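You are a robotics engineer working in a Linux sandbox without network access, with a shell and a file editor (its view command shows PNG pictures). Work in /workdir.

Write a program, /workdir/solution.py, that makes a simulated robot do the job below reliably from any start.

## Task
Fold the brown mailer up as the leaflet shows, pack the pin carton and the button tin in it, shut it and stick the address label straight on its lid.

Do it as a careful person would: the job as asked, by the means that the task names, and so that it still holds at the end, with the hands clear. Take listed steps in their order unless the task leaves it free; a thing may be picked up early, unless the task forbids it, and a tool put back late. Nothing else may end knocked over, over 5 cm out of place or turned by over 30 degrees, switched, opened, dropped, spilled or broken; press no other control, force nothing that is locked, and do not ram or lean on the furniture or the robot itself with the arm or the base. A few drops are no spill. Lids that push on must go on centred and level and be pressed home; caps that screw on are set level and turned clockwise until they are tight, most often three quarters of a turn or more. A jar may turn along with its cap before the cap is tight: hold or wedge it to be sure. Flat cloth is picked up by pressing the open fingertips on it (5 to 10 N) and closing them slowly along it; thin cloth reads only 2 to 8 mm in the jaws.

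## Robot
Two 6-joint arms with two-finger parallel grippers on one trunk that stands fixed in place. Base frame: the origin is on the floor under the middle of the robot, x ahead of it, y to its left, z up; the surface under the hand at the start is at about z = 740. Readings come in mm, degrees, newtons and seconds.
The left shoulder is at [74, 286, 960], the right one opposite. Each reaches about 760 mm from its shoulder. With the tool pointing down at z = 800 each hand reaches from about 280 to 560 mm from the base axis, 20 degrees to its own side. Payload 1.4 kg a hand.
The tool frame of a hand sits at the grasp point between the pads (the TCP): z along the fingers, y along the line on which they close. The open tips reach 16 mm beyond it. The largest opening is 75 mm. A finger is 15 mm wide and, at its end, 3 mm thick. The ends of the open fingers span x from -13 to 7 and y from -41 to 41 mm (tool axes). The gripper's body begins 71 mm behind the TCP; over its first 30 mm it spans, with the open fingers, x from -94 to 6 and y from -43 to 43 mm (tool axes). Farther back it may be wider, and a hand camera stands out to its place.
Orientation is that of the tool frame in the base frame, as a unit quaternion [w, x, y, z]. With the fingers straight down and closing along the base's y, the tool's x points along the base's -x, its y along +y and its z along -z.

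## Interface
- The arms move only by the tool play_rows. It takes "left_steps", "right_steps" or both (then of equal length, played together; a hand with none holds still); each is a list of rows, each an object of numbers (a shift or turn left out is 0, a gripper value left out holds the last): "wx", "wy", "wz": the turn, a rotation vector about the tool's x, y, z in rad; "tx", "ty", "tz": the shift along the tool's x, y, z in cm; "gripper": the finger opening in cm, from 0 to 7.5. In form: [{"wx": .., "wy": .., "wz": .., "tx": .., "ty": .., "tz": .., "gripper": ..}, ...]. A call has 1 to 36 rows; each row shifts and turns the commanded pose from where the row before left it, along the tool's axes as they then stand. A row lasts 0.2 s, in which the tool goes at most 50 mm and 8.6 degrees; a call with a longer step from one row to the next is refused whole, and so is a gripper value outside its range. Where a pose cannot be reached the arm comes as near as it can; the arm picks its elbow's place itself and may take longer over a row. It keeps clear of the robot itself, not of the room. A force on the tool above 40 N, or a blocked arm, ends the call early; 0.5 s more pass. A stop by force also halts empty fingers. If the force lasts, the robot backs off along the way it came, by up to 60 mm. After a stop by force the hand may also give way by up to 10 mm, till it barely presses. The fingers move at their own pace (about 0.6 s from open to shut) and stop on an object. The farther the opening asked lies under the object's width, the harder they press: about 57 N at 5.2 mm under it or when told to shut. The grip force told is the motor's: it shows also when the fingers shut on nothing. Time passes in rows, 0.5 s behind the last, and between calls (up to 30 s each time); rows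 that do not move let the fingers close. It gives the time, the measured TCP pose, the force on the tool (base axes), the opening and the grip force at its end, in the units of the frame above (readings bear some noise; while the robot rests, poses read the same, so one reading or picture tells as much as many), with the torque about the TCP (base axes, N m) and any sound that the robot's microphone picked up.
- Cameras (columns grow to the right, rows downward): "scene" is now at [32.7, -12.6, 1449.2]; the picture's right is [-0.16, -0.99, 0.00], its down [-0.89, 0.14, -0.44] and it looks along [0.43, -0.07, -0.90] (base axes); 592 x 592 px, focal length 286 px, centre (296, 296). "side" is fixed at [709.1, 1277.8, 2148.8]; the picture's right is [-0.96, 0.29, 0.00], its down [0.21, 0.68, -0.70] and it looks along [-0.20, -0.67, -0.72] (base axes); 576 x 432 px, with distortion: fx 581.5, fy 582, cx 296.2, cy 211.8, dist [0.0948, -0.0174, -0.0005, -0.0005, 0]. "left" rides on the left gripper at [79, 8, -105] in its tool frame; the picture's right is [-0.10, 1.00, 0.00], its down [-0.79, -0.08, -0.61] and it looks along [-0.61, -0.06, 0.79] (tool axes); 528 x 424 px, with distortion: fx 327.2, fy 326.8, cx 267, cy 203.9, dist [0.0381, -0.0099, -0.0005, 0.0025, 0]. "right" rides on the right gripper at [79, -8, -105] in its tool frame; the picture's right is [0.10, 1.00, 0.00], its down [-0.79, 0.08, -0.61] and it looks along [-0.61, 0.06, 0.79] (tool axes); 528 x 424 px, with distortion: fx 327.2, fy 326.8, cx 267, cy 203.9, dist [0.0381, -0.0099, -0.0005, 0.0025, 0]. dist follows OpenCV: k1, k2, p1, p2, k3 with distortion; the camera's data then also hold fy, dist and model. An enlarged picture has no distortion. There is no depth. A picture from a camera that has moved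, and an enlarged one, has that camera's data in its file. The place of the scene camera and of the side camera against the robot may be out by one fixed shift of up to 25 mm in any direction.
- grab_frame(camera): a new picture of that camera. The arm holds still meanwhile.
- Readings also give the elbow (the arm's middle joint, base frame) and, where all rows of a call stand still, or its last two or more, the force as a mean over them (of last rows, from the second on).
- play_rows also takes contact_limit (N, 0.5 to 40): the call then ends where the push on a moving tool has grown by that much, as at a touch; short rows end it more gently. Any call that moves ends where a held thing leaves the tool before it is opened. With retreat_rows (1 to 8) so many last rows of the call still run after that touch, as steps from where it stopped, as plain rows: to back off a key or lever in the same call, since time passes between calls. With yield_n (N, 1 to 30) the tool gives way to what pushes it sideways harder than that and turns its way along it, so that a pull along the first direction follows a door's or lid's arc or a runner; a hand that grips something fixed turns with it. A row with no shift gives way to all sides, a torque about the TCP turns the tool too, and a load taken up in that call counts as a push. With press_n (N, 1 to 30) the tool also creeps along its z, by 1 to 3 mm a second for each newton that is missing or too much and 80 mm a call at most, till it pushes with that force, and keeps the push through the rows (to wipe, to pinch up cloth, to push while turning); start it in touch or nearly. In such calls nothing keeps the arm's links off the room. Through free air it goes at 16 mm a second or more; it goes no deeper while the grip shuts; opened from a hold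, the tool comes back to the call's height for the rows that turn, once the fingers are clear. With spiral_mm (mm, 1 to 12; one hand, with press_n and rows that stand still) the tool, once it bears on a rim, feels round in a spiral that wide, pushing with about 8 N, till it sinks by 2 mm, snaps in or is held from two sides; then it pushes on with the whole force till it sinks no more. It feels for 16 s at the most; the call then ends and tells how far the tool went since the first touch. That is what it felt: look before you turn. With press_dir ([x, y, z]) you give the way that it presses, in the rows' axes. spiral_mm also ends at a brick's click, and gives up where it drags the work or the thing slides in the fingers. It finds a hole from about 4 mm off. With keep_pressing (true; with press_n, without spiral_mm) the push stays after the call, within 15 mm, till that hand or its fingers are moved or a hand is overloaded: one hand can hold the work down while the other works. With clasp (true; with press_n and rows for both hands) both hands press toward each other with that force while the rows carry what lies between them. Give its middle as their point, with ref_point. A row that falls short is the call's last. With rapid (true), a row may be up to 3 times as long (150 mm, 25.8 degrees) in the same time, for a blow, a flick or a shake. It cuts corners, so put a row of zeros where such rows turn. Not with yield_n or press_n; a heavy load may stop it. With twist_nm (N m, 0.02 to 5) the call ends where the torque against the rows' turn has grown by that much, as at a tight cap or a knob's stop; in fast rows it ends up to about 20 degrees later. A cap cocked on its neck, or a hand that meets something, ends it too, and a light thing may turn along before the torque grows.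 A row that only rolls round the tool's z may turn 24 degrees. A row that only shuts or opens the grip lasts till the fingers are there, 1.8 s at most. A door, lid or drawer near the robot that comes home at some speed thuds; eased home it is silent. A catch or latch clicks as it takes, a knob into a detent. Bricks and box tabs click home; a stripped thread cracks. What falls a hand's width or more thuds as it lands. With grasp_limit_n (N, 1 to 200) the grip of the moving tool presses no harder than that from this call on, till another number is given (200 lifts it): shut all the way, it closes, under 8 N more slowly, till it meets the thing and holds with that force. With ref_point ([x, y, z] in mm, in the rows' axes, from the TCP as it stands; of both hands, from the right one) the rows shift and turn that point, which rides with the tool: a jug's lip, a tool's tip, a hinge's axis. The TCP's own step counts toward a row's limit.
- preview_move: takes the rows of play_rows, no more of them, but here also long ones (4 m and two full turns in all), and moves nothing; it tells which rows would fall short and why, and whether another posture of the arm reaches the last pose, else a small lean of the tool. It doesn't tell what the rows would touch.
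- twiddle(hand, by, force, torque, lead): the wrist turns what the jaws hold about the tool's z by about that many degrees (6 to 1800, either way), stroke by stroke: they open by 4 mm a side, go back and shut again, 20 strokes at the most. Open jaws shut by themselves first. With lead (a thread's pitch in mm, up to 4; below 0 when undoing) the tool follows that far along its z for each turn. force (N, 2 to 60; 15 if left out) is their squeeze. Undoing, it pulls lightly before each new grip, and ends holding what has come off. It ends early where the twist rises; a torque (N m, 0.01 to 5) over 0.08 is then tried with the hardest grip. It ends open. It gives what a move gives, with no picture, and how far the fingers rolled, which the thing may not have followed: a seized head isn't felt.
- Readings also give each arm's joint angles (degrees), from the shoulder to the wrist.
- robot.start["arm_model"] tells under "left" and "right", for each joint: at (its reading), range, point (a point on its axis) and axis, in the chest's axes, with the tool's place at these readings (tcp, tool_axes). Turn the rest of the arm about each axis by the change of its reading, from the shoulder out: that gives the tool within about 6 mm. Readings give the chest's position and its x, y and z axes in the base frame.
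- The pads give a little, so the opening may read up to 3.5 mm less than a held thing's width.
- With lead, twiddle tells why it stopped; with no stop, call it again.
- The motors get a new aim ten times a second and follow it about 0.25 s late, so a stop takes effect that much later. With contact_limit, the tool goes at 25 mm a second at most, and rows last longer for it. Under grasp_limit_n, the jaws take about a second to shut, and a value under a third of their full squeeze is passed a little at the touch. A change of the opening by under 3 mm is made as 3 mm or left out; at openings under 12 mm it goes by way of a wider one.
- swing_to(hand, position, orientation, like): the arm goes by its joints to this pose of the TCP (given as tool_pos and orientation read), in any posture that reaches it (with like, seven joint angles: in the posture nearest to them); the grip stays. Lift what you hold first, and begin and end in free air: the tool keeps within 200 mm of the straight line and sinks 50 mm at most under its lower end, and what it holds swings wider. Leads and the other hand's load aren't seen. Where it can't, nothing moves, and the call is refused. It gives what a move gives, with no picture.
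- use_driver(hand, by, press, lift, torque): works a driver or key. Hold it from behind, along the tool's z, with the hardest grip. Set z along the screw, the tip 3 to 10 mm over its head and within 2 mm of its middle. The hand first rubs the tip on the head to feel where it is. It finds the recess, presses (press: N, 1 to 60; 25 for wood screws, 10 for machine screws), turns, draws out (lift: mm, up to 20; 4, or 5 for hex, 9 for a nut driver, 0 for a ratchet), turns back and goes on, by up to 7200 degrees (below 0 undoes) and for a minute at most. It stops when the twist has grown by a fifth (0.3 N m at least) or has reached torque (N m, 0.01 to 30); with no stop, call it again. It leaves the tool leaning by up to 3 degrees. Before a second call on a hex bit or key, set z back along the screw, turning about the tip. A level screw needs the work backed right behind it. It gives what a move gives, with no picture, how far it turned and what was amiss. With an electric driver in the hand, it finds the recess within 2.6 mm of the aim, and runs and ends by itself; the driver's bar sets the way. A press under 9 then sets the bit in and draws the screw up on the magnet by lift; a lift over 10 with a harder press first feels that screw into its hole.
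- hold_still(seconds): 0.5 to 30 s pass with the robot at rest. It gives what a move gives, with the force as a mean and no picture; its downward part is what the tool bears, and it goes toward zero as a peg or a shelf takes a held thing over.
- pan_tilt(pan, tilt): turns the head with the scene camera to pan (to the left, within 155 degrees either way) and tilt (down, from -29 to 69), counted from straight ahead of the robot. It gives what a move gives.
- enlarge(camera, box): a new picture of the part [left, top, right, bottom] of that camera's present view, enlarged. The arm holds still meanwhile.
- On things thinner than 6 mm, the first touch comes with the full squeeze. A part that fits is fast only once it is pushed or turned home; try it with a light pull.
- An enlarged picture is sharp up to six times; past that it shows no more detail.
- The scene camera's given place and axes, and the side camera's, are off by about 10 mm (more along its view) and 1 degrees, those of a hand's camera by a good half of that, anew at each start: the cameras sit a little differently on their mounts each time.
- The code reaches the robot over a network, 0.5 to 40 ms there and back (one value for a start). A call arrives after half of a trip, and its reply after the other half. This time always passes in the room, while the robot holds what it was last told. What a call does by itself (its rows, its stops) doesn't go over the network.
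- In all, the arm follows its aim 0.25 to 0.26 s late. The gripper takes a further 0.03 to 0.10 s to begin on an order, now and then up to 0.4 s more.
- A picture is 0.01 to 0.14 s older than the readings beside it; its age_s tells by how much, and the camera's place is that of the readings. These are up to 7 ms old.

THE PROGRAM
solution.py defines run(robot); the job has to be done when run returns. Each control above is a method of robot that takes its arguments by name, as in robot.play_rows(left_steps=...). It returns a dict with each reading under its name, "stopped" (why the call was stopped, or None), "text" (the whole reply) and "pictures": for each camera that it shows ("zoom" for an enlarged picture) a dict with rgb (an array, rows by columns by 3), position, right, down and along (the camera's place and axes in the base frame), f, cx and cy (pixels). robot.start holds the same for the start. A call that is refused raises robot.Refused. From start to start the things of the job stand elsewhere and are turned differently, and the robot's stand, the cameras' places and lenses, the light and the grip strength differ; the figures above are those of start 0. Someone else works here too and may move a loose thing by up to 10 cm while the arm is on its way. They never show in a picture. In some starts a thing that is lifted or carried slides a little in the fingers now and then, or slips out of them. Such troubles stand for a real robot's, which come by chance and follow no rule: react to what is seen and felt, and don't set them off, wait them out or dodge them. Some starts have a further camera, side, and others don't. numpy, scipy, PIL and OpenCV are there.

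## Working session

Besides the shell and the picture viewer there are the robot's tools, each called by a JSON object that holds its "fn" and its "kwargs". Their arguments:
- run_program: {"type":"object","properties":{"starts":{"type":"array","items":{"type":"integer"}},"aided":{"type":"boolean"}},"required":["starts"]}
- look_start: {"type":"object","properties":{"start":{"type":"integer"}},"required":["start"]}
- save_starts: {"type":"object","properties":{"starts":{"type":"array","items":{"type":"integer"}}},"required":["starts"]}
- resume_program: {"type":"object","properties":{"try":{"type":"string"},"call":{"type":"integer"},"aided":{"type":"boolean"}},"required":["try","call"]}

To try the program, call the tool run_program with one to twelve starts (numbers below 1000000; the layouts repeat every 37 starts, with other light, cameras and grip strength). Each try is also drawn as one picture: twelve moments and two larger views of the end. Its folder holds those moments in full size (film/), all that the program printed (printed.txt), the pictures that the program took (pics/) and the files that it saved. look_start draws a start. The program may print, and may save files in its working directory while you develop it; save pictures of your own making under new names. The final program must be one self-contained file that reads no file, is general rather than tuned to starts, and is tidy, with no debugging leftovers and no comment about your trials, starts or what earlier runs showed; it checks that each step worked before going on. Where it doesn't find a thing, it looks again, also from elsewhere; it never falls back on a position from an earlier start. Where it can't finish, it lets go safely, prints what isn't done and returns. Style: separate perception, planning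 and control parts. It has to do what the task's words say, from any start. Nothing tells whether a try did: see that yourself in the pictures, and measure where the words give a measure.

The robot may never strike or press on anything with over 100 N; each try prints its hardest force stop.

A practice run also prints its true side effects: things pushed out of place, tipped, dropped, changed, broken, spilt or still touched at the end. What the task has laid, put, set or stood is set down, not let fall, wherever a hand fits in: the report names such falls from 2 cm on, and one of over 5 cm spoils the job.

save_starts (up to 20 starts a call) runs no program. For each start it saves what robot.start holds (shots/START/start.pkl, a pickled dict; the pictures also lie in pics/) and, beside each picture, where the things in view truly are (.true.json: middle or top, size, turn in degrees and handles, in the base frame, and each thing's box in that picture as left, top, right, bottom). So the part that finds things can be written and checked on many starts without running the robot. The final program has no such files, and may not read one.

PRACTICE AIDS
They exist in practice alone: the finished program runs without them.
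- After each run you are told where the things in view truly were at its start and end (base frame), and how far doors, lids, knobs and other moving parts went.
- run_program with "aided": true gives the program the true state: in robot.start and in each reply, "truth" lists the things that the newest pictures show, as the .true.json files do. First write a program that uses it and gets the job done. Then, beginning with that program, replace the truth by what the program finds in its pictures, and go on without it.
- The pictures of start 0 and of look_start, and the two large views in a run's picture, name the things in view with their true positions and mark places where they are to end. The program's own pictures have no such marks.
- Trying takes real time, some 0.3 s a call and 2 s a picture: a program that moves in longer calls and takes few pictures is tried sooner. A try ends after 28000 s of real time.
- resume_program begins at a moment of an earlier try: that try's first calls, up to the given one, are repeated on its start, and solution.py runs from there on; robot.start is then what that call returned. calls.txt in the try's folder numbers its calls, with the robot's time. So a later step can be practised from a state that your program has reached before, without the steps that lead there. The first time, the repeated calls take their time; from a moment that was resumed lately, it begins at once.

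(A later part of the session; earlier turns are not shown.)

{"fn": "run_program", "kwargs": {"starts": [0,3,4,18], "aided": true}}

```text
start 0: the program ran to its end; ended at 343 s after 138 calls; force stops 0; side effects: none; picture: runs/112_start0/film.png
truly, at the start (base frame, mm): brown mailer middle [450.0, -156.0, 741.0], turned 57.0 degrees; pin carton middle [350.0, 340.0, 748.0], turned 53.0 degrees; brown mailer inside top [446.0, -154.0, 743.0], turned 57.0 degrees; button tin middle [272.0, 108.0, 748.0], turned 127.0 degrees; address label middle [279.0, -444.0, 815.0], turned -59.0 degrees; brown mailer left back ear middle [320.0, -207.0, 741.0], turned to 0.0 degrees (shut 90.0, open 0.0); brown mailer left outer wall middle [383.0, -259.0, 741.0], turned to -0.0 degrees (shut 90.0, open 0.0); brown mailer tuck flap middle [246.0, -25.0, 741.0], turned to -0.0 degrees (shut 90.0, open 0.0); brown mailer left wall top middle [366.0, -286.0, 741.0], turned to 0.0 degrees (shut 90.0, open 0.0); brown mailer right lid wing middle [367.0, 20.0, 741.0], turned to 0.0 degrees (shut 90.0, open 0.0); brown mailer left lid wing middle [255.0, -153.0, 741.0], turned to 0.0 degrees (shut 90.0, open 0.0); brown mailer back wall middle [380.0, -111.0, 741.0], turned to -0.0 degrees (shut 90.0, open 0.0); brown mailer left inner wall middle [348.0, -313.0, 741.0], turned to 0.0 degrees (shut 90.0, open 0.0); brown mailer lid middle [312.0, -67.0, 741.0], turned to -0.0 degrees (shut 90.0, open 0.0); brown mailer left front ear middle [457.0, -296.0, 741.0], turned to -0.0 degrees (shut 90.0, open 0.0); brown mailer right back ear middle [443.0, -17.0, 741.0], turned to 0.0 degrees (shut 90.0, open 0.0)
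truly, at the end (base frame, mm): brown mailer middle [425.0, -121.0, 767.0], turned -35.0 degrees; pin carton middle [350.0, 340.0, 748.0], turned 53.0 degrees; brown mailer inside top [427.0, -118.0, 766.0], turned -35.0 degrees; button tin middle [272.0, 108.0, 748.0], turned 127.0 degrees; address label middle [279.0, -444.0, 815.0], turned -59.0 degrees; brown mailer front wall middle [383.0, -182.0, 805.0], turned to 0.0 degrees (shut 90.0, open 0.0); brown mailer left front ear middle [290.0, -116.0, 805.0], turned to 0.0 degrees (shut 90.0, open 0.0); brown mailer right front ear middle [477.0, -245.0, 805.0], turned to 0.3 degrees (shut 90.0, open 0.0); brown mailer left inner wall middle [272.0, -14.0, 768.0], turned to 0.1 degrees (shut 90.0, open 0.0); brown mailer left wall top middle [298.0, -33.0, 768.0], turned to 0.2 degrees (shut 90.0, open 0.0); label feeder middle [314.0, -424.0, 777.0], turned -59.0 degrees; brown mailer left outer wall middle [324.0, -51.0, 767.0], turned to 1.0 degrees (shut 90.0, open 0.0); brown mailer left back ear middle [375.0, 6.0, 742.0], turned to 0.0 degrees (shut 90.0, open 0.0); brown mailer left lid wing middle [431.0, 68.0, 742.0], turned to 0.0 degrees (shut 90.0, open 0.0); brown mailer right outer wall middle [526.0, -191.0, 767.0], turned to 0.8 degrees (shut 90.0, open 0.0); brown mailer back wall middle [469.0, -58.0, 742.0], turned to 28.0 degrees (shut 90.0, open 0.0)
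truly, parts that move: brown mailer left back ear turns from 90 (shut) to 0 (open) degrees: 0 at the start, 0 to 0 on the way, 0 at the end; brown mailer left outer wall turns from 90 (shut) to 0 (open) degrees: -0 at the start, -0 to 1 on the way, 1 at the end; brown mailer tuck flap turns from 90 (shut) to 0 (open) degrees: -0 at the start, -0 to -0 on the way, 0 at the end; brown mailer left wall top turns from 90 (shut) to 0 (open) degrees: 0 at the start, 0 to 0.2 on the way, 0.2 at the end; brown mailer right lid wing turns from 90 (shut) to 0 (open) degrees: 0 at the start, 0 to 0.1 on the way, -0 at the end; brown mailer left lid wing turns from 90 (shut) to 0 (open) degrees: 0 at the start, 0 to 0 on the way, 0 at the end; brown mailer back wall turns from 90 (shut) to 0 (open) degrees: -0 at the start, -0 to 66.5 on the way, 28 at the end; brown mailer left inner wall turns from 90 (shut) to 0 (open) degrees: 0 at the start, 0 to 0.1 on the way, 0.1 at the end
cal [ 448.9 -152.    57.6] [ 450. -156.   57.] 130
    address label err [ 0.7 -2.1] -0.7 at [ 281. -442.  815.]
    pin carton err [2.  0.3] -0.2 at [343. 343. 748.]
    button tin err [ 2.8 -1.2] -0.2 at [268. 110. 748.]
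edge [   1.   -0. -140.] leaf [684.5 284.  846.3]
#93 t=189    
#108 t=244 [ 404. -164.   -0.]   
#122 t=288 [ 409. -124.  -35.]   
  do r z=[ 0.3 -0.  -0.9] at=[103.  82.  76.] n=12 
#138 t=343 [ 420. -122.  -34.] back=28 rear=28 TILT 
at)
<run_path>.Trouble: there is no room on the table for lifting the back wall

real 376 cpu 19

start 3: the program ran to its end; ended at 798 s after 282 calls; force stops 1, the hardest at 40 N; side effects: none; picture: runs/112_start3/film.png
truly, at the start (base frame, mm): brown mailer middle [434.0, 44.0, 741.0], turned -141.0 degrees; pin carton middle [678.0, 244.0, 748.0], turned 179.0 degrees; brown mailer inside top [437.0, 41.0, 743.0], turned -141.0 degrees; button tin middle [474.0, 254.0, 748.0], turned -91.0 degrees; address label middle [384.0, -452.0, 815.0], turned -70.0 degrees; brown mailer front wall middle [382.0, 109.0, 741.0], turned to 0.0 degrees (shut 90.0, open 0.0); brown mailer left front ear middle [472.0, 179.0, 741.0], turned to -0.0 degrees (shut 90.0, open 0.0); brown mailer right inner wall middle [289.0, -73.0, 741.0], turned to -0.0 degrees (shut 90.0, open 0.0); brown mailer right wall top middle [314.0, -53.0, 741.0], turned to -0.0 degrees (shut 90.0, open 0.0); brown mailer right outer wall middle [339.0, -32.0, 741.0], turned to -0.0 degrees (shut 90.0, open 0.0); brown mailer right front ear middle [295.0, 37.0, 741.0], turned to -0.0 degrees (shut 90.0, open 0.0); brown mailer right back ear middle [397.0, -90.0, 741.0], turned to 0.0 degrees (shut 90.0, open 0.0); brown mailer left outer wall middle [530.0, 121.0, 741.0], turned to -0.0 degrees (shut 90.0, open 0.0); brown mailer left wall top middle [555.0, 141.0, 741.0], turned to 0.0 degrees (shut 90.0, open 0.0); brown mailer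 left inner wall middle [580.0, 161.0, 741.0], turned to 0.0 degrees (shut 90.0, open 0.0); brown mailer right lid wing middle [457.0, -149.0, 741.0], turned to 0.0 degrees (shut 90.0, open 0.0)
truly, at the end (base frame, mm): brown mailer middle [512.0, -32.0, 742.0], turned -111.0 degrees; pin carton middle [678.0, 244.0, 748.0], turned 179.0 degrees; brown mailer inside top [515.0, -33.0, 743.0], turned -111.0 degrees; button tin middle [474.0, 254.0, 748.0], turned -91.0 degrees; address label middle [384.0, -452.0, 815.0], turned -70.0 degrees; brown mailer right lid wing middle [594.0, -173.0, 825.0], turned to 1.3 degrees (shut 90.0, open 0.0); brown mailer left front ear middle [485.0, 99.0, 764.0], turned to -8.2 degrees (shut 90.0, open 0.0); brown mailer right inner wall middle [446.0, -206.0, 742.0], turned to 0.2 degrees (shut 90.0, open 0.0); brown mailer right front ear middle [405.0, -113.0, 763.0], turned to -8.9 degrees (shut 90.0, open 0.0); brown mailer right back ear middle [539.0, -164.0, 762.0], turned to 0.8 degrees (shut 90.0, open 0.0); brown mailer right wall top middle [457.0, -177.0, 742.0], turned to 0.5 degrees (shut 90.0, open 0.0); brown mailer right outer wall middle [468.0, -146.0, 741.0], turned to -0.0 degrees (shut 90.0, open 0.0); brown mailer tuck flap middle [679.0, -95.0, 882.0], turned to -0.0 degrees (shut 90.0, open 0.0); brown mailer front wall middle [447.0, -8.0, 766.0], turned to 59.4 degrees (shut 90.0, open 0.0); brown mailer lid middle [631.0, -77.0, 824.0], turned to 0.4 degrees (shut 90.0, open 0.0); brown mailer left wall top middle [566.0, 113.0, 742.0], turned to 0.4 degrees (shut 90.0, open 0.0)
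truly, parts that move: brown mailer front wall turns from 90 (shut) to 0 (open) degrees: 0 at the start, 0 to 80.8 on the way, 59.4 at the end; brown mailer left front ear turns from 90 (shut) to 0 (open) degrees: -0 at the start, -12.6 to -0 on the way, -8.2 at the end; brown mailer right inner wall turns from 90 (shut) to 0 (open) degrees: -0 at the start, -0 to 0.3 on the way, 0.2 at the end; brown mailer right wall top turns from 90 (shut) to 0 (open) degrees: -0 at the start, -0 to 0.6 on the way, 0.5 at the end; brown mailer right outer wall turns from 90 (shut) to 0 (open) degrees: -0 at the start, -0 to 0.5 on the way, -0 at the end; brown mailer right front ear turns from 90 (shut) to 0 (open) degrees: -0 at the start, -12.6 to 0.2 on the way, -8.9 at the end; brown mailer right back ear turns from 90 (shut) to 0 (open) degrees: 0 at the start, 0 to 5 on the way, 0.8 at the end; brown mailer left outer wall turns from 90 (shut) to 0 (open) degrees: -0 at the start, -0 to 0.4 on the way, -0 at the end
cal [ 436.    48.  -140.7] [ 434.   44. -141.] 132
    address label err [ 3.2 -3. ] -0.2 at [ 389. -448.  815.]
    pin carton err [-2.3  0. ] 0.2 at [679. 249. 748.]
    button tin err [-1.3 -1.3] 0.7 at [475. 258. 748.]
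edge [   1.    0. -302.] leaf [800.5 -80.  846.3]
#104 t=219    
#118 t=262 [ 433.  -24. -126.]   
  do r z=[ 0. -0. -1.] at=[102.  82.  74.] n=12 
#135 t=313  back=33  
  do r z=[-0.3  0.  -0.9] at=[ 64. -83.  76.] n=12 
#152 t=365  front=29  
#165 t=406 [ 435.  -16. -101.]   
  do r z=[-1.   0.  -0.3] at=[178. 158.  59.] n=13 hold [ 49. -19.  18.]
#181 t=466  back=51  
  do l z=[ 0.   0.7 -0.7] at=[ -68. -154.   57.] n=19 hold [128.  25.  18.]
#198 t=520 [ 465.  -16. -111.] front=42  
  do r z=[ 0.   0.7 -0.7] at=[  68. -151.   69.] n=18 hold [-128.   25.   18.]
#214 t=575 [ 487.  -30. -101.]   
  do l z=[ 0.   0.8 -0.5] at=[ -68. -157.   60.] n=18 hold [128.  25.  18.]
#231 t=631 [ 515.  -29. -111.] front=46  
  do l z=[ 0.   0.8 -0.5] at=[ -68. -158.   61.] n=18 hold [50. 15. 18.]
   ! 238 ['stopped in row 27 (right hand): the force on the tool passed its limit at 40 N (the readings are from after the stop); the commanded pose is now the measured one']
#248 t=684  front=74 feR=-12 feL=-12  
  do r z=[-0.4  0.7 -0.5] at=[  98. -131.   79.] n=16 hold [-130.   21.   18.]
#265 t=744  front=58 feR=-9 feL=-8  
  do l z=[ 0.5  0.5 -0.7] at=[-104. -127.   82.] n=17 hold [128.  25.  18.]
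#282 t=798    
what + " did not work")
<run_path>.Trouble: folding the front wall did not work

real 817 cpu 54

start 4: the program ran to its end; ended at 2215 s after 815 calls; force stops 2, the hardest at 48 N; side effects: pc pins was dropped, not set down; pin carton was let fall 7 cm into its place; picture: runs/112_start4/film.png
truly, at the start (base frame, mm): brown mailer middle [403.0, -144.0, 741.0], turned 21.0 degrees; pin carton middle [405.0, 366.0, 748.0], turned 141.0 degrees; brown mailer inside top [401.0, -141.0, 743.0], turned 21.0 degrees; button tin middle [256.0, 284.0, 748.0], turned 147.0 degrees; address label middle [305.0, -378.0, 815.0], turned -91.0 degrees; brown mailer left front ear middle [325.0, -261.0, 741.0], turned to -0.0 degrees (shut 90.0, open 0.0); brown mailer left outer wall middle [288.0, -188.0, 741.0], turned to -0.0 degrees (shut 90.0, open 0.0); brown mailer tuck flap middle [317.0, 82.0, 741.0], turned to -0.0 degrees (shut 90.0, open 0.0); brown mailer left wall top middle [258.0, -199.0, 741.0], turned to 0.0 degrees (shut 90.0, open 0.0); brown mailer front wall middle [432.0, -222.0, 741.0], turned to 0.0 degrees (shut 90.0, open 0.0); brown mailer left inner wall middle [228.0, -210.0, 741.0], turned to 0.0 degrees (shut 90.0, open 0.0); label feeder middle [346.0, -378.0, 777.0], turned -91.0 degrees; brown mailer left back ear middle [268.0, -108.0, 741.0], turned to 0.0 degrees (shut 90.0, open 0.0); brown mailer lid middle [345.0, 10.0, 741.0], turned to -0.0 degrees (shut 90.0, open 0.0); brown mailer back wall middle [373.0, -66.0, 741.0], turned to -0.0 degrees (shut 90.0, open 0.0); brown mailer right lid wing middle [441.0, 47.0, 741.0], turned to 0.0 degrees (shut 90.0, open 0.0)
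truly, at the end (base frame, mm): brown mailer middle [442.0, 36.0, 741.0], turned -93.0 degrees; pin carton middle [443.0, 68.0, 751.0], turned 175.0 degrees; brown mailer inside top [446.0, 36.0, 743.0], turned -93.0 degrees; button tin middle [441.0, 1.0, 751.0], turned 177.0 degrees; address label middle [305.0, -378.0, 815.0], turned -91.0 degrees; brown mailer tuck flap middle [388.0, 40.0, 856.0], turned to 54.2 degrees (shut 90.0, open 0.0); brown mailer right lid wing middle [436.0, -41.0, 816.0], turned to 102.8 degrees (shut 90.0, open 0.0); brown mailer left lid wing middle [446.0, 119.0, 815.0], turned to 89.1 degrees (shut 90.0, open 0.0); brown mailer right wall top middle [437.0, -54.0, 800.0], turned to 85.4 degrees (shut 90.0, open 0.0); brown mailer left wall top middle [448.0, 126.0, 799.0], turned to 93.7 degrees (shut 90.0, open 0.0); brown mailer right front ear middle [407.0, -52.0, 769.0], turned to 89.5 degrees (shut 90.0, open 0.0); brown mailer left front ear middle [418.0, 128.0, 769.0], turned to 89.5 degrees (shut 90.0, open 0.0); brown mailer right outer wall middle [437.0, -57.0, 771.0], turned to 89.5 degrees (shut 90.0, open 0.0); brown mailer lid middle [454.0, 36.0, 832.0], turned to 51.5 degrees (shut 90.0, open 0.0); brown mailer right inner wall middle [437.0, -50.0, 772.0], turned to 93.8 degrees (shut 90.0, open 0.0); brown mailer left outer wall middle [448.0, 130.0, 771.0], turned to 89.5 degrees (shut 90.0, open 0.0)
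truly, parts that move: brown mailer left front ear turns from 90 (shut) to 0 (open) degrees: -0 at the start, -73.5 to 140 on the way, 89.5 at the end; brown mailer left outer wall turns from 90 (shut) to 0 (open) degrees: -0 at the start, -0.1 to 90.4 on the way, 89.5 at the end; brown mailer tuck flap turns from 90 (shut) to 0 (open) degrees: -0 at the start, -0.9 to 95.6 on the way, 54.2 at the end; brown mailer left wall top turns from 90 (shut) to 0 (open) degrees: 0 at the start, -0.2 to 98.9 on the way, 93.7 at the end; brown mailer front wall turns from 90 (shut) to 0 (open) degrees: 0 at the start, 0 to 159.5 on the way, 90.7 at the end; brown mailer left inner wall turns from 90 (shut) to 0 (open) degrees: 0 at the start, 0 to 108.5 on the way, 85.5 at the end; brown mailer left back ear turns from 90 (shut) to 0 (open) degrees: 0 at the start, -55.6 to 146.5 on the way, 89.5 at the end; brown mailer lid turns from 90 (shut) to 0 (open) degrees: -0 at the start, -6.4 to 86 on the way, 51.5 at the end

#392 t=1152  back=92  
  do l z=[ 0.5  0.6 -0.6] at=[-243.   -8.   65.] n=28 hold [ 66. -53.  43.]
   ! 410 ['heard: click, click']
#424 t=1230  back=88 feR=64 oL=90 tL=82 iL=98 feL=90  
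  do l z=[ 0.   0.5 -0.9] at=[-90. -57. 123.] n=10 
#439 t=1257 [429.  39. -90.]   
  do r z=[-0.6  0.7 -0.4] at=[233. -61.  86.] n=16 hold [-90. -18.  48.]
#459 t=1310  front=88 oR=39 tR=17 feR=82  
  do r z=[-0.5  0.6 -0.6] at=[241.  -8.  72.] n=28 hold [-90. -18.  48.]
   ! 476 ['heard: click, click']
#491 t=1392  oR=90 tR=81 iR=98 beR=90 feR=90  
    button tin err [4.5 2.6] 0.5 at [250. 284. 748.]
  do l z=[ 0.1  0.  -1. ] at=[-238. -187.   82.] n=8 
    button tin err [4.1 1.2] -0.3 at [402. 232. 748.]
  do l z=[ 0.3  0.4 -0.9] at=[-198.  -39.   80.] n=5 
    button tin err [-0.1 -1. ] -0.4 at [426.   4. 751.]
    pin carton err [ 3.9 -0.2] -0.1 at [399. 366. 748.]
  do l z=[ 0.3  0.4 -0.9] at=[-334.  -44.   80.] n=5 
    pin carton err [3.9 2.3] -0.3 at [390. 323. 748.]
  do l z=[ 0.3  0.4 -0.9] at=[-289.  -53.   80.] n=5 
    pin carton err [-2.3 -1.5] -0.6 at [434.  64. 751.]
#549 t=1549 [435.  33. -91.]   
  do r z=[-0.7  0.  -0.7] at=[175.  52. 183.] n=17 hold [-90. -18.  48.]
#571 t=1605  wR=60  
  do r z=[-0.8 -0.  -0.5] at=[178.  49. 160.] n=15 hold [-90. -18.  48.]
#594 t=1662  wR=103  
  do l z=[ 0.7 -0.  -0.7] at=[-175.   54.  183.] n=17 hold [ 62. -54.  46.]
#619 t=1723  wL=59  
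  do l z=[ 0.8 -0.  -0.5] at=[-178.   50.  160.] n=15 hold [  7. -54.  47.]
#645 t=1784  wL=103  
  do r z=[-0.8  0.  -0.6] at=[ 83.  51. 243.] n=16 hold [-90. -20.  46.]
#668 t=1835  tuck=42 wL=88  
  do l z=[ 0.8  0.3 -0.6] at=[-40.  37. 272.] n=15 hold [ 95. -18.  75.]
#687 t=1882    
  do l z=[ 0.4  0.5 -0.8] at=[-19.  13. 282.] n=15 hold [ 96. -16.  76.]
#706 t=1930    
  do l z=[ 0.2  0.6 -0.8] at=[-10.   9. 283.] n=15 hold [ 95. -18.  75.]
#725 t=1977  lid=6  
  do l z=[ 0.   0.8 -0.6] at=[ -0. -13. 272.] n=15 hold [ 95. -18.  75.]
#744 t=2025  lid=11  
  do l z=[ 0.6  0.2 -0.8] at=[-31.   6. 279.] n=15 hold [ 96. -16.  76.]
#765 t=2074  lid=18  
  do r z=[-0.8  0.  -0.6] at=[ -2.  50. 223.] n=16 hold [-96. -20.  76.]
   ! 778 ['stopped in row 23 (right hand): the held thing left the tool; the commanded pose is now the measured one']
#792 t=2148  lid=23 tuck=48 tL=95 iL=86  
  do l z=[ 0.6  0.  -0.8] at=[  5.  36. 219.] n=16 hold [ 96. -16.  76.]
#815 t=2215  lid=52 tuck=54  
ouble(what + " did not work")
<run_path>.Trouble: shutting the lid did not work

real 2694 cpu 79

start 18: the program ran to its end; ended at 483 s after 187 calls; force stops 0; side effects: none; picture: runs/112_start18/film.png
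truly, at the start (base frame, mm): brown mailer middle [303.0, 5.0, 741.0], turned 34.0 degrees; pin carton middle [417.0, 452.0, 748.0], turned 88.0 degrees; brown mailer inside top [301.0, 9.0, 743.0], turned 34.0 degrees; button tin middle [336.0, 335.0, 748.0], turned 142.0 degrees; address label middle [376.0, -358.0, 815.0], turned -126.0 degrees; brown mailer front wall middle [349.0, -63.0, 741.0], turned to 0.0 degrees (shut 90.0, open 0.0); brown mailer right lid wing middle [298.0, 200.0, 741.0], turned to 0.0 degrees (shut 90.0, open 0.0); brown mailer left front ear middle [254.0, -126.0, 741.0], turned to -0.0 degrees (shut 90.0, open 0.0); brown mailer right back ear middle [353.0, 136.0, 741.0], turned to 0.0 degrees (shut 90.0, open 0.0); brown mailer left outer wall middle [201.0, -63.0, 741.0], turned to -0.0 degrees (shut 90.0, open 0.0); brown mailer lid middle [212.0, 142.0, 741.0], turned to -0.0 degrees (shut 90.0, open 0.0); brown mailer right front ear middle [443.0, 1.0, 741.0], turned to -0.0 degrees (shut 90.0, open 0.0); brown mailer left wall top middle [175.0, -81.0, 741.0], turned to -0.0 degrees (shut 90.0, open 0.0); brown mailer tuck flap middle [169.0, 207.0, 741.0], turned to -0.0 degrees (shut 90.0, open 0.0); brown mailer back wall middle [257.0, 75.0, 741.0], turned to -0.0 degrees (shut 90.0, open 0.0); brown mailer right outer wall middle [405.0, 73.0, 741.0], turned to -0.0 degrees (shut 90.0, open 0.0)
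truly, at the end (base frame, mm): brown mailer middle [318.0, -55.0, 766.0], turned -50.0 degrees; pin carton middle [417.0, 452.0, 748.0], turned 88.0 degrees; brown mailer inside top [321.0, -52.0, 765.0], turned -50.0 degrees; button tin middle [336.0, 335.0, 748.0], turned 142.0 degrees; address label middle [376.0, -358.0, 815.0], turned -126.0 degrees; brown mailer right front ear middle [335.0, -189.0, 802.0], turned to 1.0 degrees (shut 90.0, open 0.0); brown mailer front wall middle [261.0, -103.0, 802.0], turned to 0.0 degrees (shut 90.0, open 0.0); brown mailer left inner wall middle [199.0, 89.0, 767.0], turned to 0.0 degrees (shut 90.0, open 0.0); brown mailer left front ear middle [189.0, -15.0, 801.0], turned to -0.3 degrees (shut 90.0, open 0.0); brown mailer left wall top middle [219.0, 64.0, 766.0], turned to 0.0 degrees (shut 90.0, open 0.0); brown mailer left outer wall middle [240.0, 39.0, 766.0], turned to 0.9 degrees (shut 90.0, open 0.0); brown mailer left back ear middle [304.0, 81.0, 742.0], turned to 0.1 degrees (shut 90.0, open 0.0); brown mailer right outer wall middle [397.0, -149.0, 766.0], turned to 0.0 degrees (shut 90.0, open 0.0); brown mailer left lid wing middle [374.0, 127.0, 742.0], turned to 0.0 degrees (shut 90.0, open 0.0); brown mailer right wall top middle [418.0, -174.0, 766.0], turned to -0.5 degrees (shut 90.0, open 0.0); brown mailer right inner wall middle [438.0, -198.0, 765.0], turned to -0.4 degrees (shut 90.0, open 0.0)
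truly, parts that move: brown mailer front wall turns from 90 (shut) to 0 (open) degrees: 0 at the start, 0 to 0 on the way, 0 at the end; brown mailer right lid wing turns from 90 (shut) to 0 (open) degrees: 0 at the start, -0.8 to 0.1 on the way, -0.8 at the end; brown mailer left front ear turns from 90 (shut) to 0 (open) degrees: -0 at the start, -0.3 to 0.1 on the way, -0.3 at the end; brown mailer right back ear turns from 90 (shut) to 0 (open) degrees: 0 at the start, 0 to 7.7 on the way, 0.8 at the end; brown mailer left outer wall turns from 90 (shut) to 0 (open) degrees: -0 at the start, -0 to 0.9 on the way, 0.9 at the end; brown mailer lid turns from 90 (shut) to 0 (open) degrees: -0 at the start, -1.3 to 0.1 on the way, -1.2 at the end; brown mailer right front ear turns from 90 (shut) to 0 (open) degrees: -0 at the start, -0 to 1.4 on the way, 1 at the end; brown mailer left wall top turns from 90 (shut) to 0 (open) degrees: -0 at the start, -0 to -0 on the way, 0 at the end
cal [305.6   8.5  33.8] [303.   5.  34.] 129
    address label err [0.8 1.9] 0.7 at [ 377. -355.  815.]
    pin carton err [2.3 3. ] 0.4 at [422. 455. 748.]
    button tin err [4.  1.4] 0.1 at [340. 338. 748.]
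edge [   1.    0. -158.] leaf [636.5 268.  846.3]
#82 t=161    
#97 t=210 [360.  -9. -42.]   
#111 t=253 [301. -11. -50.]   
#125 t=297 [293. -15. -51.]   
#139 t=339 [304. -16. -53.]   
#153 t=382 [300. -16. -53.]   
#167 t=422 [310. -43. -52.]   
  do l z=[ 0.3 -0.  -0.9] at=[103.  82.  76.] n=12 
#187 t=483 [316. -55. -50.] back=27 rear=26 TILT 
at)
<run_path>.Trouble: there is no room on the table for lifting the back wall

real 519 cpu 22
```

```bash
cd /workdir && ls old old/* | head -80; grep -n "^def " old/*/e_*.py old/*.py 2>/dev/null | grep -i -E "wall|fold|squeez|lift" | head -40; head -60 runs/112_start4/printed.txt; cat /tmp/off.txt
```

```text
old:
exp
src
src_c10
src_c4
src_c5
src_c6
src_c7
src_c8
src_c9
src_pressn

old/exp:
e10.py
e2.py
e3.py
e4.py
e5.py
e6.py
e7.py
e8.py
e9.py
h.py

old/src:
a_geom.py
b_model.py
e_control.py

old/src_c10:
a_geom.py
b_model.py
c_see.py
d_plan.py
e_strokes.py
f_control.py
g_hands.py
h_job.py

old/src_c4:
a_geom.py
b_model.py
d_plan.py
e_strokes.py
f_control.py
g_job.py

old/src_c5:
a_geom.py
b_model.py
d_plan.py
e_strokes.py
f_control.py
g_job.py

old/src_c6:
a_geom.py
b_model.py
d_plan.py
e_strokes.py
f_control.py
g_job.py

old/src_c7:
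a_geom.py
b_model.py
d_plan.py
e_strokes.py
f_control.py
g_job.py

old/src_c8:
a_geom.py
b_model.py
d_plan.py
e_strokes.py
f_control.py
g_job.py

old/src_c9:
old/src_c10/e_strokes.py:116:def lifts(mailer, name, tops=(58, 50, 42, 34)):
old/src_c10/e_strokes.py:177:def pinch_folds(mailer, name, tops, wait=8):
old/src_c10/e_strokes.py:186:def wall_pushes(mailer, name, top):
old/src_c10/e_strokes.py:227:def wall_holds(mailer, held):
old/src_c10/e_strokes.py:233:def side_lifts(mailer, letter):
old/src_c10/e_strokes.py:318:def wing_squeezes(mailer, letter):
old/src_c10/e_strokes.py:339:def tuck_folds(mailer):
old/src_c10/e_strokes.py:396:def item_picks(mailer, item, pitch, squeeze):
old/src_c10/e_strokes.py:407:def item_drops(mailer, grip, width, squeeze, x):
old/src_c4/e_strokes.py:75:def lifts(mailer, name, tops=(58, 50, 42, 34)):
old/src_c4/e_strokes.py:105:def pinch_folds(mailer, name, tops, wait=8):
old/src_c5/e_strokes.py:82:def lifts(mailer, name, tops=(58, 50, 42, 34)):
old/src_c5/e_strokes.py:143:def pinch_folds(mailer, name, tops, wait=8):
old/src_c5/e_strokes.py:152:def wall_nudges(mailer, name):
old/src_c5/e_strokes.py:165:def side_lifts(mailer, letter):
old/src_c6/e_strokes.py:96:def lifts(mailer, name, tops=(58, 50, 42, 34)):
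old/src_c6/e_strokes.py:157:def pinch_folds(mailer, name, tops, wait=8):
old/src_c6/e_strokes.py:172:def wall_holds(mailer, held):
old/src_c6/e_strokes.py:178:def side_lifts(mailer, letter):
old/src_c6/e_strokes.py:266:def wing_squeezes(mailer, letter):
old/src_c6/e_strokes.py:309:def item_picks(mailer, item, squeeze=0):
old/src_c6/e_strokes.py:320:def item_drops(mailer, grip, width, squeeze, x):
old/src_c7/e_strokes.py:98:def lifts(mailer, name, tops=(58, 50, 42, 34)):
old/src_c7/e_strokes.py:159:def pinch_folds(mailer, name, tops, wait=8):
old/src_c7/e_strokes.py:168:def wall_pushes(mailer, name, top):
old/src_c7/e_strokes.py:212:def wall_holds(mailer, held):
old/src_c7/e_strokes.py:218:def side_lifts(mailer, letter):
old/src_c7/e_strokes.py:303:def wing_squeezes(mailer, letter):
old/src_c7/e_strokes.py:346:def item_picks(mailer, item, squeeze=0):
old/src_c7/e_strokes.py:357:def item_drops(mailer, grip, width, squeeze, x):
old/src_c8/e_strokes.py:97:def lifts(mailer, name, tops=(58, 50, 42, 34)):
old/src_c8/e_strokes.py:158:def pinch_folds(mailer, name, tops, wait=8):
old/src_c8/e_strokes.py:167:def wall_pushes(mailer, name, top):
old/src_c8/e_strokes.py:211:def wall_holds(mailer, held):
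old/src_c8/e_strokes.py:217:def side_lifts(mailer, letter):
old/src_c8/e_strokes.py:302:def wing_squeezes(mailer, letter):
old/src_c8/e_strokes.py:323:def tuck_folds(mailer):
old/src_c8/e_strokes.py:380:def item_picks(mailer, item, squeeze=0):
old/src_c8/e_strokes.py:391:def item_drops(mailer, grip, width, squeeze, x):
old/src_c9/e_strokes.py:116:def lifts(mailer, name, tops=(58, 50, 42, 34)):
cal [ 395.2 -144.4   20.8] [ 403. -144.   21.] 132
    address label err [ 0.9 -0.9] 0.5 at [ 296. -378.  815.]
    pin carton err [4.3 1.6] 0.3 at [399. 366. 748.]
    button tin err [3.4 2.2] 0.1 at [250. 284. 748.]
edge [   1.    0. -164.] leaf [ 692.5 -140.   846.3]
#81 t=165    
#96 t=217 [292. -53. -20.]   
#110 t=263 [361. -21. -65.]   
  do l z=[ 0. -0. -1.] at=[-102.   82.   74.] n=12 
#129 t=316 [360. -24. -64.] back=33  
  do l z=[ 0.2  0.  -1. ] at=[-31. -83.  75.] n=12 
   ! 140 ['stopped in row 1 (left hand): the held thing left the tool; the commanded pose is now the measured one']
#149 t=376  front=25  
  do l z=[ 0.7 -0.4 -0.5] at=[-162.  188.   75.] n=13 hold [ 49. -19.  18.]
#166 t=434  back=52  
  do r z=[-0.4  0.6 -0.7] at=[  93. -149.   52.] n=19 hold [-49.  19.  18.]
#183 t=493 [368. -22. -60.] front=67  
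  do r z=[-0.6  0.6 -0.5] at=[ 111. -133.   74.] n=16 hold [-50.  15.  18.]
#197 t=547  front=85 feR=-34 feL=-41  
  do l z=[ 0.7 -0.4 -0.5] at=[-162.  168.  108.] n=18 hold [184.  -1.  18.]
#211 t=603  back=91 beR=-27 beL=-27  
   ! 217 ['stopped in row 8 (left hand): the force on the tool passed its limit at 41 N (the readings are from after the stop); the commanded pose is now the measured one']
#227 t=649 [386. -20. -66.]   
   ! 232 ['stopped in row 20 (left hand): the force on the tool passed its limit at 48 N (the readings are from after the stop); the commanded pose is now the measured one']
#242 t=692    
#255 t=735 [423.   1. -88.] back=87  
  do r z=[-0.8  0.  -0.6] at=[152.  96.  79.] n=15 hold [-2. -4. 18.]
#272 t=791  back=79 beR=84  
  do r z=[-0.6  0.2 -0.8] at=[ 136. -110.   87.] n=15 hold [ 0.  0. 18.]
#289 t=842  feR=80  
  do l z=[ 0.6 -0.2 -0.8] at=[-142.  107.   83.] n=15 hold [ 4. -1. 18.]
#306 t=896  back=86 beL=49  
  do l z=[ 0.5  0.7 -0.6] at=[-160.   12.   88.] n=15 hold [ 2. -4. 18.]
#323 t=949  back=77 beL=86  
  do l z=[ 0.6  0.2 -0.8] at=[-131. -111.   88.] n=15 hold [-0.  0. 18.]
#340 t=1000 [426.  -1. -89.] front=93 beL=69 feL=27  
  do l z=[ 0.6  0.  -0.8] at=[-167.  -58.   96.] n=15 hold [-0.  0. 18.]
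#357 t=1052  front=88 feL=82  
  do l z=[ 0.8  0.4 -0.5] at=[-248.  -36.   95.] n=16 hold [ 11. -55.  43.]
#377 t=1102 [425.  -4. -90.] oL=44 beL=86 feL=86  
  do r z=[-1.   0.  -0.3] at=[178. 101. 121.] n=8 hold [-1. -4. 18.]
#392 t=1152  back=92  
  do l z=[ 0.5  0.6 -0.6] at=[-243.   -8.   65.] n=28 hold [ 66. -53.  43.]
   ! 410 ['heard: click, click']
#424 t=1230  back=88 feR=64 oL=90 tL=82 iL=98 feL=90  
  do l z=[ 0.   0.5 -0.9] at=[-90. -57. 123.] n=10 
#439 t=1257 [429.  39. -90.]   
  do r z=[-0.6  0.7 -0.4] at=[233. -61.  86.] n=16 hold [-90. -18.  48.]
#459 t=1310  front=88 oR=39 tR=17 feR=82  
  do r z=[-0.5  0.6 -0.6] at=[241.  -8.  72.] n=28 hold [-90. -18.  48.]
   ! 476 ['heard: click, click']
#491 t=1392  oR=90 tR=81 iR=98 beR=90 feR=90  
    button tin err [4.5 2.6] 0.5 at [250. 284. 748.]
  do l z=[ 0.1  0.  -1. ] at=[-238. -187.   82.] n=8 
    button tin err [4.1 1.2] -0.3 at [402. 232. 748.]
  do l z=[ 0.3  0.4 -0.9] at=[-198.  -39.   80.] n=5 
    button tin err [-0.1 -1. ] -0.4 at [426.   4. 751.]
    pin carton err [ 3.9 -0.2] -0.1 at [399. 366. 748.]
  do l z=[ 0.3  0.4 -0.9] at=[-334.  -44.   80.] n=5 
    pin carton err [3.9 2.3] -0.3 at [390. 323. 748.]
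1  :(365,-5,-60) W:lllr(410,0,-90)l E:(370,40,-90)rrlll S:lrlrr P:ll Wi:rrll T: FAIL Trouble('the mailer cannot be slid') sim 1193 cpu 38
0  :(390,-140,-60) W:lll(450,-20,-90)l(410,0,-90)r E:rrlll S:lrlrr P:rr FAIL Trouble('no free way for the left arm') sim 972 cpu 40
2  :(410,140,-120) W:rr(490,80,-70)lrl E:(430,180,-90)rrr(430,140,-80)ll S:lrll(550,0,-80)rl(430,240,-80)r P:ll Wi:l(430,60,-90)rrll T:rrll L:r FAIL Trouble('no free way for the right arm') sim 1568 cpu 45
3  :(390,-40,-110) W:rr(370,-20,-90)l(450,-40,-90)r(410,-20,-90)l E:rrll S:lllrr P:ll Wi:rrll T:llrr L:rl sim 1464 cpu 48
4  :(390,-20,-70) W:lllrl E:rrlll S:(430,0,-90)llll(430,40,-90)rr P:lll Wi:rrll T:rlrl L:rr sim 1501 cpu 31
5  :(390,-20,-70) W:lllr(370,40,-100)r E:rrrll S:lrll(410,40,-90)rr P:lll Wi:rrll T:rllr L:rl sim 1505 cpu 36
7  :(390,60,-110) W:rr(510,60,-70)lrl E:(470,120,-100)rrr(470,80,-100)lll S:lrll(490,180,-80)rr P:llll Wi:l(430,0,-90)rrll T:llll L:rr sim 1691 cpu 43
6  :(370,80,-110) W:rr(370,20,-80)l(450,20,-90)l(370,20,-90)l E:rrll S:lrll(410,60,-90)rr P:ll Wi:rrll T:rrlr L: FAIL Trouble('the mailer cannot be slid') sim 1377 cpu 55
9  :(330,40,0) W:(330,135,160)(330,120,-170)llr(350,60,-130)lr E:(330,0,-100)rr(350,0,-90)rrlll S:(370,20,-90)lrlrr P:ll Wi:rrll T: FAIL Trouble('the mailer cannot be slid') sim 1462 cpu 82
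10  :(390,-40,-110) W:rrr(450,-40,-90)r(430,-40,-90)l E:rrlll S:lrlrr P:ll Wi:rrll T:llrr L: FAIL Trouble('the mailer cannot be slid') sim 1373 cpu 44
8  :(370,-20,-70) W:lll(450,-20,-90)l(410,-40,-90)l E:rrrrll S:llll(470,0,-90)rr P:lll Wi:rrll T:llrr L: FAIL Trouble('there is no room on the table for sticking the label on') sim 1469 cpu 154
11  :(390,40,-70) W:lllr(390,40,-90)l E:(410,80,-110)rr(390,20,-100)lll S:lrll(370,20,-90)rr P:ll Wi:rrll T: FAIL Trouble('the mailer cannot be slid') sim 1244 cpu 37
12  : W:(390,80,-100)rrr(390,40,-80)l(430,40,-100)r(370,40,-90)l E:(370,60,-100)rrrll S:lrll(410,120,-90)rr P:ll Wi:rrll T:rrll L:r FAIL Trouble('no free way for the right arm') sim 1558 cpu 60
14  :(405,-65,-140)(390,-80,-110) W:rr(390,-60,-90)l(430,-40,-80)r(390,-40,-90)l E:rrll S:lrlrr P:ll Wi:rrll T: FAIL Trouble('the mailer cannot be slid') sim 1220 cpu 46
13  :(350,80,-30) W:(310,140,-70)l(350,100,-100)ll(290,60,-90)l(390,100,-110)l(310,80,-90)l E:(310,160,-80)rr(330,160,-70)rll(350,80,-100)l S:l(330,60,-100)(330,40,-100)(330,40,-100)l(350,40,-100)ll(330,35,-100)(290,-115,-90) FAIL Trouble('the mailer cannot be slid') sim 1313 cpu 96
15  : W:lll(430,60,-80)rl E:(410,100,-90)rrrrll S:lrll(470,160,-90)rr P:ll Wi:rrl(430,0,-90)ll T:llll L:rr sim 1561 cpu 45
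16  :(350,80,-40)(350,80,-70) W:rll(430,100,-80)rl E:(450,20,-90)rr(450,60,-90)rrll S:lrll(450,-60,-80)rl(490,80,-80)r P:lll Wi:l(430,0,-90)rrll T:lrll L:rl sim 1740 cpu 69
17  :(390,60,-110) W:rr(350,40,-90)l(410,40,-110)l(370,60,-90)l E:(390,120,-90)rrll S:lrlrr P:lll Wi:rrll T: FAIL Trouble('the mailer cannot be slid') sim 1248 cpu 55
18  :(350,-20,-70) W:(350,-20,-110)rr(370,20,-90)r(430,0,-80)rl E:rrll S:llll(470,40,-90)rr P:ll Wi:rrll T:rrll L:rl sim 1526 cpu 57
19  :(390,20,-70) W:lll(450,20,-90)r(410,40,-90)r E:rrrrll S:lrll(470,100,-80)rr P:ll Wi:l(430,0,-90)rrll T:llrl L:lr sim 1605 cpu 44
20  :(390,60,-110) W:rr(350,40,-90)l(450,60,-90)r(410,80,-90)r E:(390,100,-90)rrll S:lrll(410,140,-90)rr P:ll Wi:rrll T:rrll L:rl sim 1538 cpu 59
21  :(390,40,-110) W:rr(370,0,-90)l(450,0,-90)l(410,0,-90)l E:rrll S:lrlrr P:ll Wi:rrll T:lrrr L:rr sim 1466 cpu 49
23  :(390,20,-110) W:rr(370,0,-90)l(450,20,-90)l(410,0,-90)l E:(390,40,-90)rrll S:lrlrr P:ll Wi:rrll T: FAIL Trouble('the mailer cannot be slid') sim 1202 cpu 51
22  :(390,40,-110) W:rr(390,40,-80)l(430,40,-80)r(430,60,-90)r E:(370,80,-80)rrrllll S:(390,40,-90)lrll(450,120,-100)rr P:ll Wi:rrl(430,0,-90)ll T:lrlr L:rr sim 1771 cpu 60
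24  :(390,-40,-110) W:rrr(450,-40,-90)l(410,-20,-90)l E:rrlll S:lrlrr P:ll Wi:rrll T:llrr L: FAIL Trouble('the mailer cannot be slid') sim 1380 cpu 45
26  : FAIL Trouble('no free way for the right arm') sim 19 cpu 2
25  : W:llllr(390,40,-90)l E:(330,20,-100)rr(390,20,-90)rlll S:llll(410,60,-90)rr P:ll Wi:rrll T:rllr L:lr sim 1605 cpu 45
28  : W:rrr(410,0,-80)lrl E:rrll S:lllrr P:lll Wi:rrll T:lrll L:rr sim 1420 cpu 33
27  :(330,-100,0) W:rrl(430,-60,-70)r(450,-40,-70)l E:(370,20,-80)rrr(350,20,-80)l(350,20,-90)ll S:(370,-20,-90)llll(370,60,-90)rr P:llll Wi:rrll T: FAIL Trouble('the mailer cannot be slid') sim 1458 cpu 73
29  :(430,100,-60) W:lllrl E:(490,0,-80)rr(510,-20,-80)rll S:lllrl(530,60,-80)r P:ll Wi:l(450,20,-90)rrll T:rlrl L:ll sim 1541 cpu 39
31  :(470,-20,-50) W:llll(510,-40,-80)l E:(490,60,-100)rrrr(510,20,-80)lll S:llll(550,-20,-80)rl(550,0,-70)r P:rrl Wi:l(430,0,-90)rrll T:llll L:lr sim 1753 cpu 46
30  :(390,-20,-110) W:rr(370,-20,-90)l(430,0,-80)rl E:rrll S:lllrr P:lll Wi:l(430,0,-90)rrll T:lrlr L:rr sim 1481 cpu 53
33  : FAIL Trouble('no free way for the right arm') sim 58 cpu 1
32  :(390,20,-70) W:lllrl E:(430,20,-90)rrrll S:lrll(450,80,-80)rr P:ll Wi:l(430,0,-90)rrll T:llrr L:rl sim 1509 cpu 35
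34  :(350,-60,-110) W:rr(390,-40,-100)r(430,-60,-100)lr E:rrr(410,-80,-80)ll S:llll(450,0,-90)rr P:ll Wi:rrll T:lrrl L:rr sim 1560 cpu 51
35  :(410,40,-60) W:lllr(410,20,-90)l E:(390,60,-90)rrll S:lrlrr P:ll Wi:rrll T: FAIL Trouble('the mailer cannot be slid') sim 1140 cpu 33
36  :(390,20,-70) W:lllrl E:(430,20,-90)rrrrll S:lrll(430,100,-80)rr P:ll Wi:rrll T:llll L:rl sim 1525 cpu 36
```

```bash
cd /workdir && sed -n 492,550p runs/112_start4/calls.txt | cut -c1-200; ls runs/112_start4 | grep -v ck
```

```text
492 1396.2 s play_rows
493 1396.2 s enlarge
494 1400.0 s play_rows
495 1402.5 s play_rows
496 1409.5 s play_rows
497 1412.4 s play_rows
498 1415.8 s play_rows
499 1415.8 s enlarge
500 1420.5 s play_rows
501 1422.4 s play_rows
502 1423.4 s play_rows
503 1424.3 s play_rows
504 1426.4 s play_rows
505 1431.0 s play_rows
506 1433.1 s play_rows
507 1436.8 s play_rows
508 1438.7 s play_rows
509 1439.6 s play_rows
510 1440.5 s play_rows
511 1441.4 s play_rows
512 1446.0 s play_rows
513 1449.1 s play_rows
514 1454.1 s play_rows
515 1460.1 s play_rows
516 1460.1 s enlarge
517 1465.8 s play_rows
518 1465.8 s enlarge
519 1469.5 s play_rows
520 1471.4 s play_rows
521 1473.5 s play_rows
522 1487.4 s play_rows
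523 1489.6 s play_rows
524 1492.9 s play_rows
525 1494.8 s play_rows
526 1495.7 s play_rows
527 1497.6 s play_rows
528 1501.9 s play_rows
529 1501.9 s enlarge
530 1506.0 s play_rows
531 1508.0 s play_rows
532 1510.1 s play_rows
533 1514.6 s play_rows
534 1516.7 s play_rows
535 1520.3 s play_rows
536 1522.7 s play_rows
537 1523.6 s play_rows
538 1524.5 s play_rows
539 1525.5 s play_rows
540 1530.0 s play_rows
541 1533.1 s play_rows
542 1539.0 s play_rows
543 1539.0 s enlarge
544 1543.8 s play_rows
545 1548.9 s play_rows
546 1548.9 s enlarge
547 1549.0 s enlarge
548 1549.0 s enlarge
549 1549.0 s enlarge
550 1553.2 s play_rows
calls.txt
film
film.png
log.pkl
pics
printed.txt
solution.py
```

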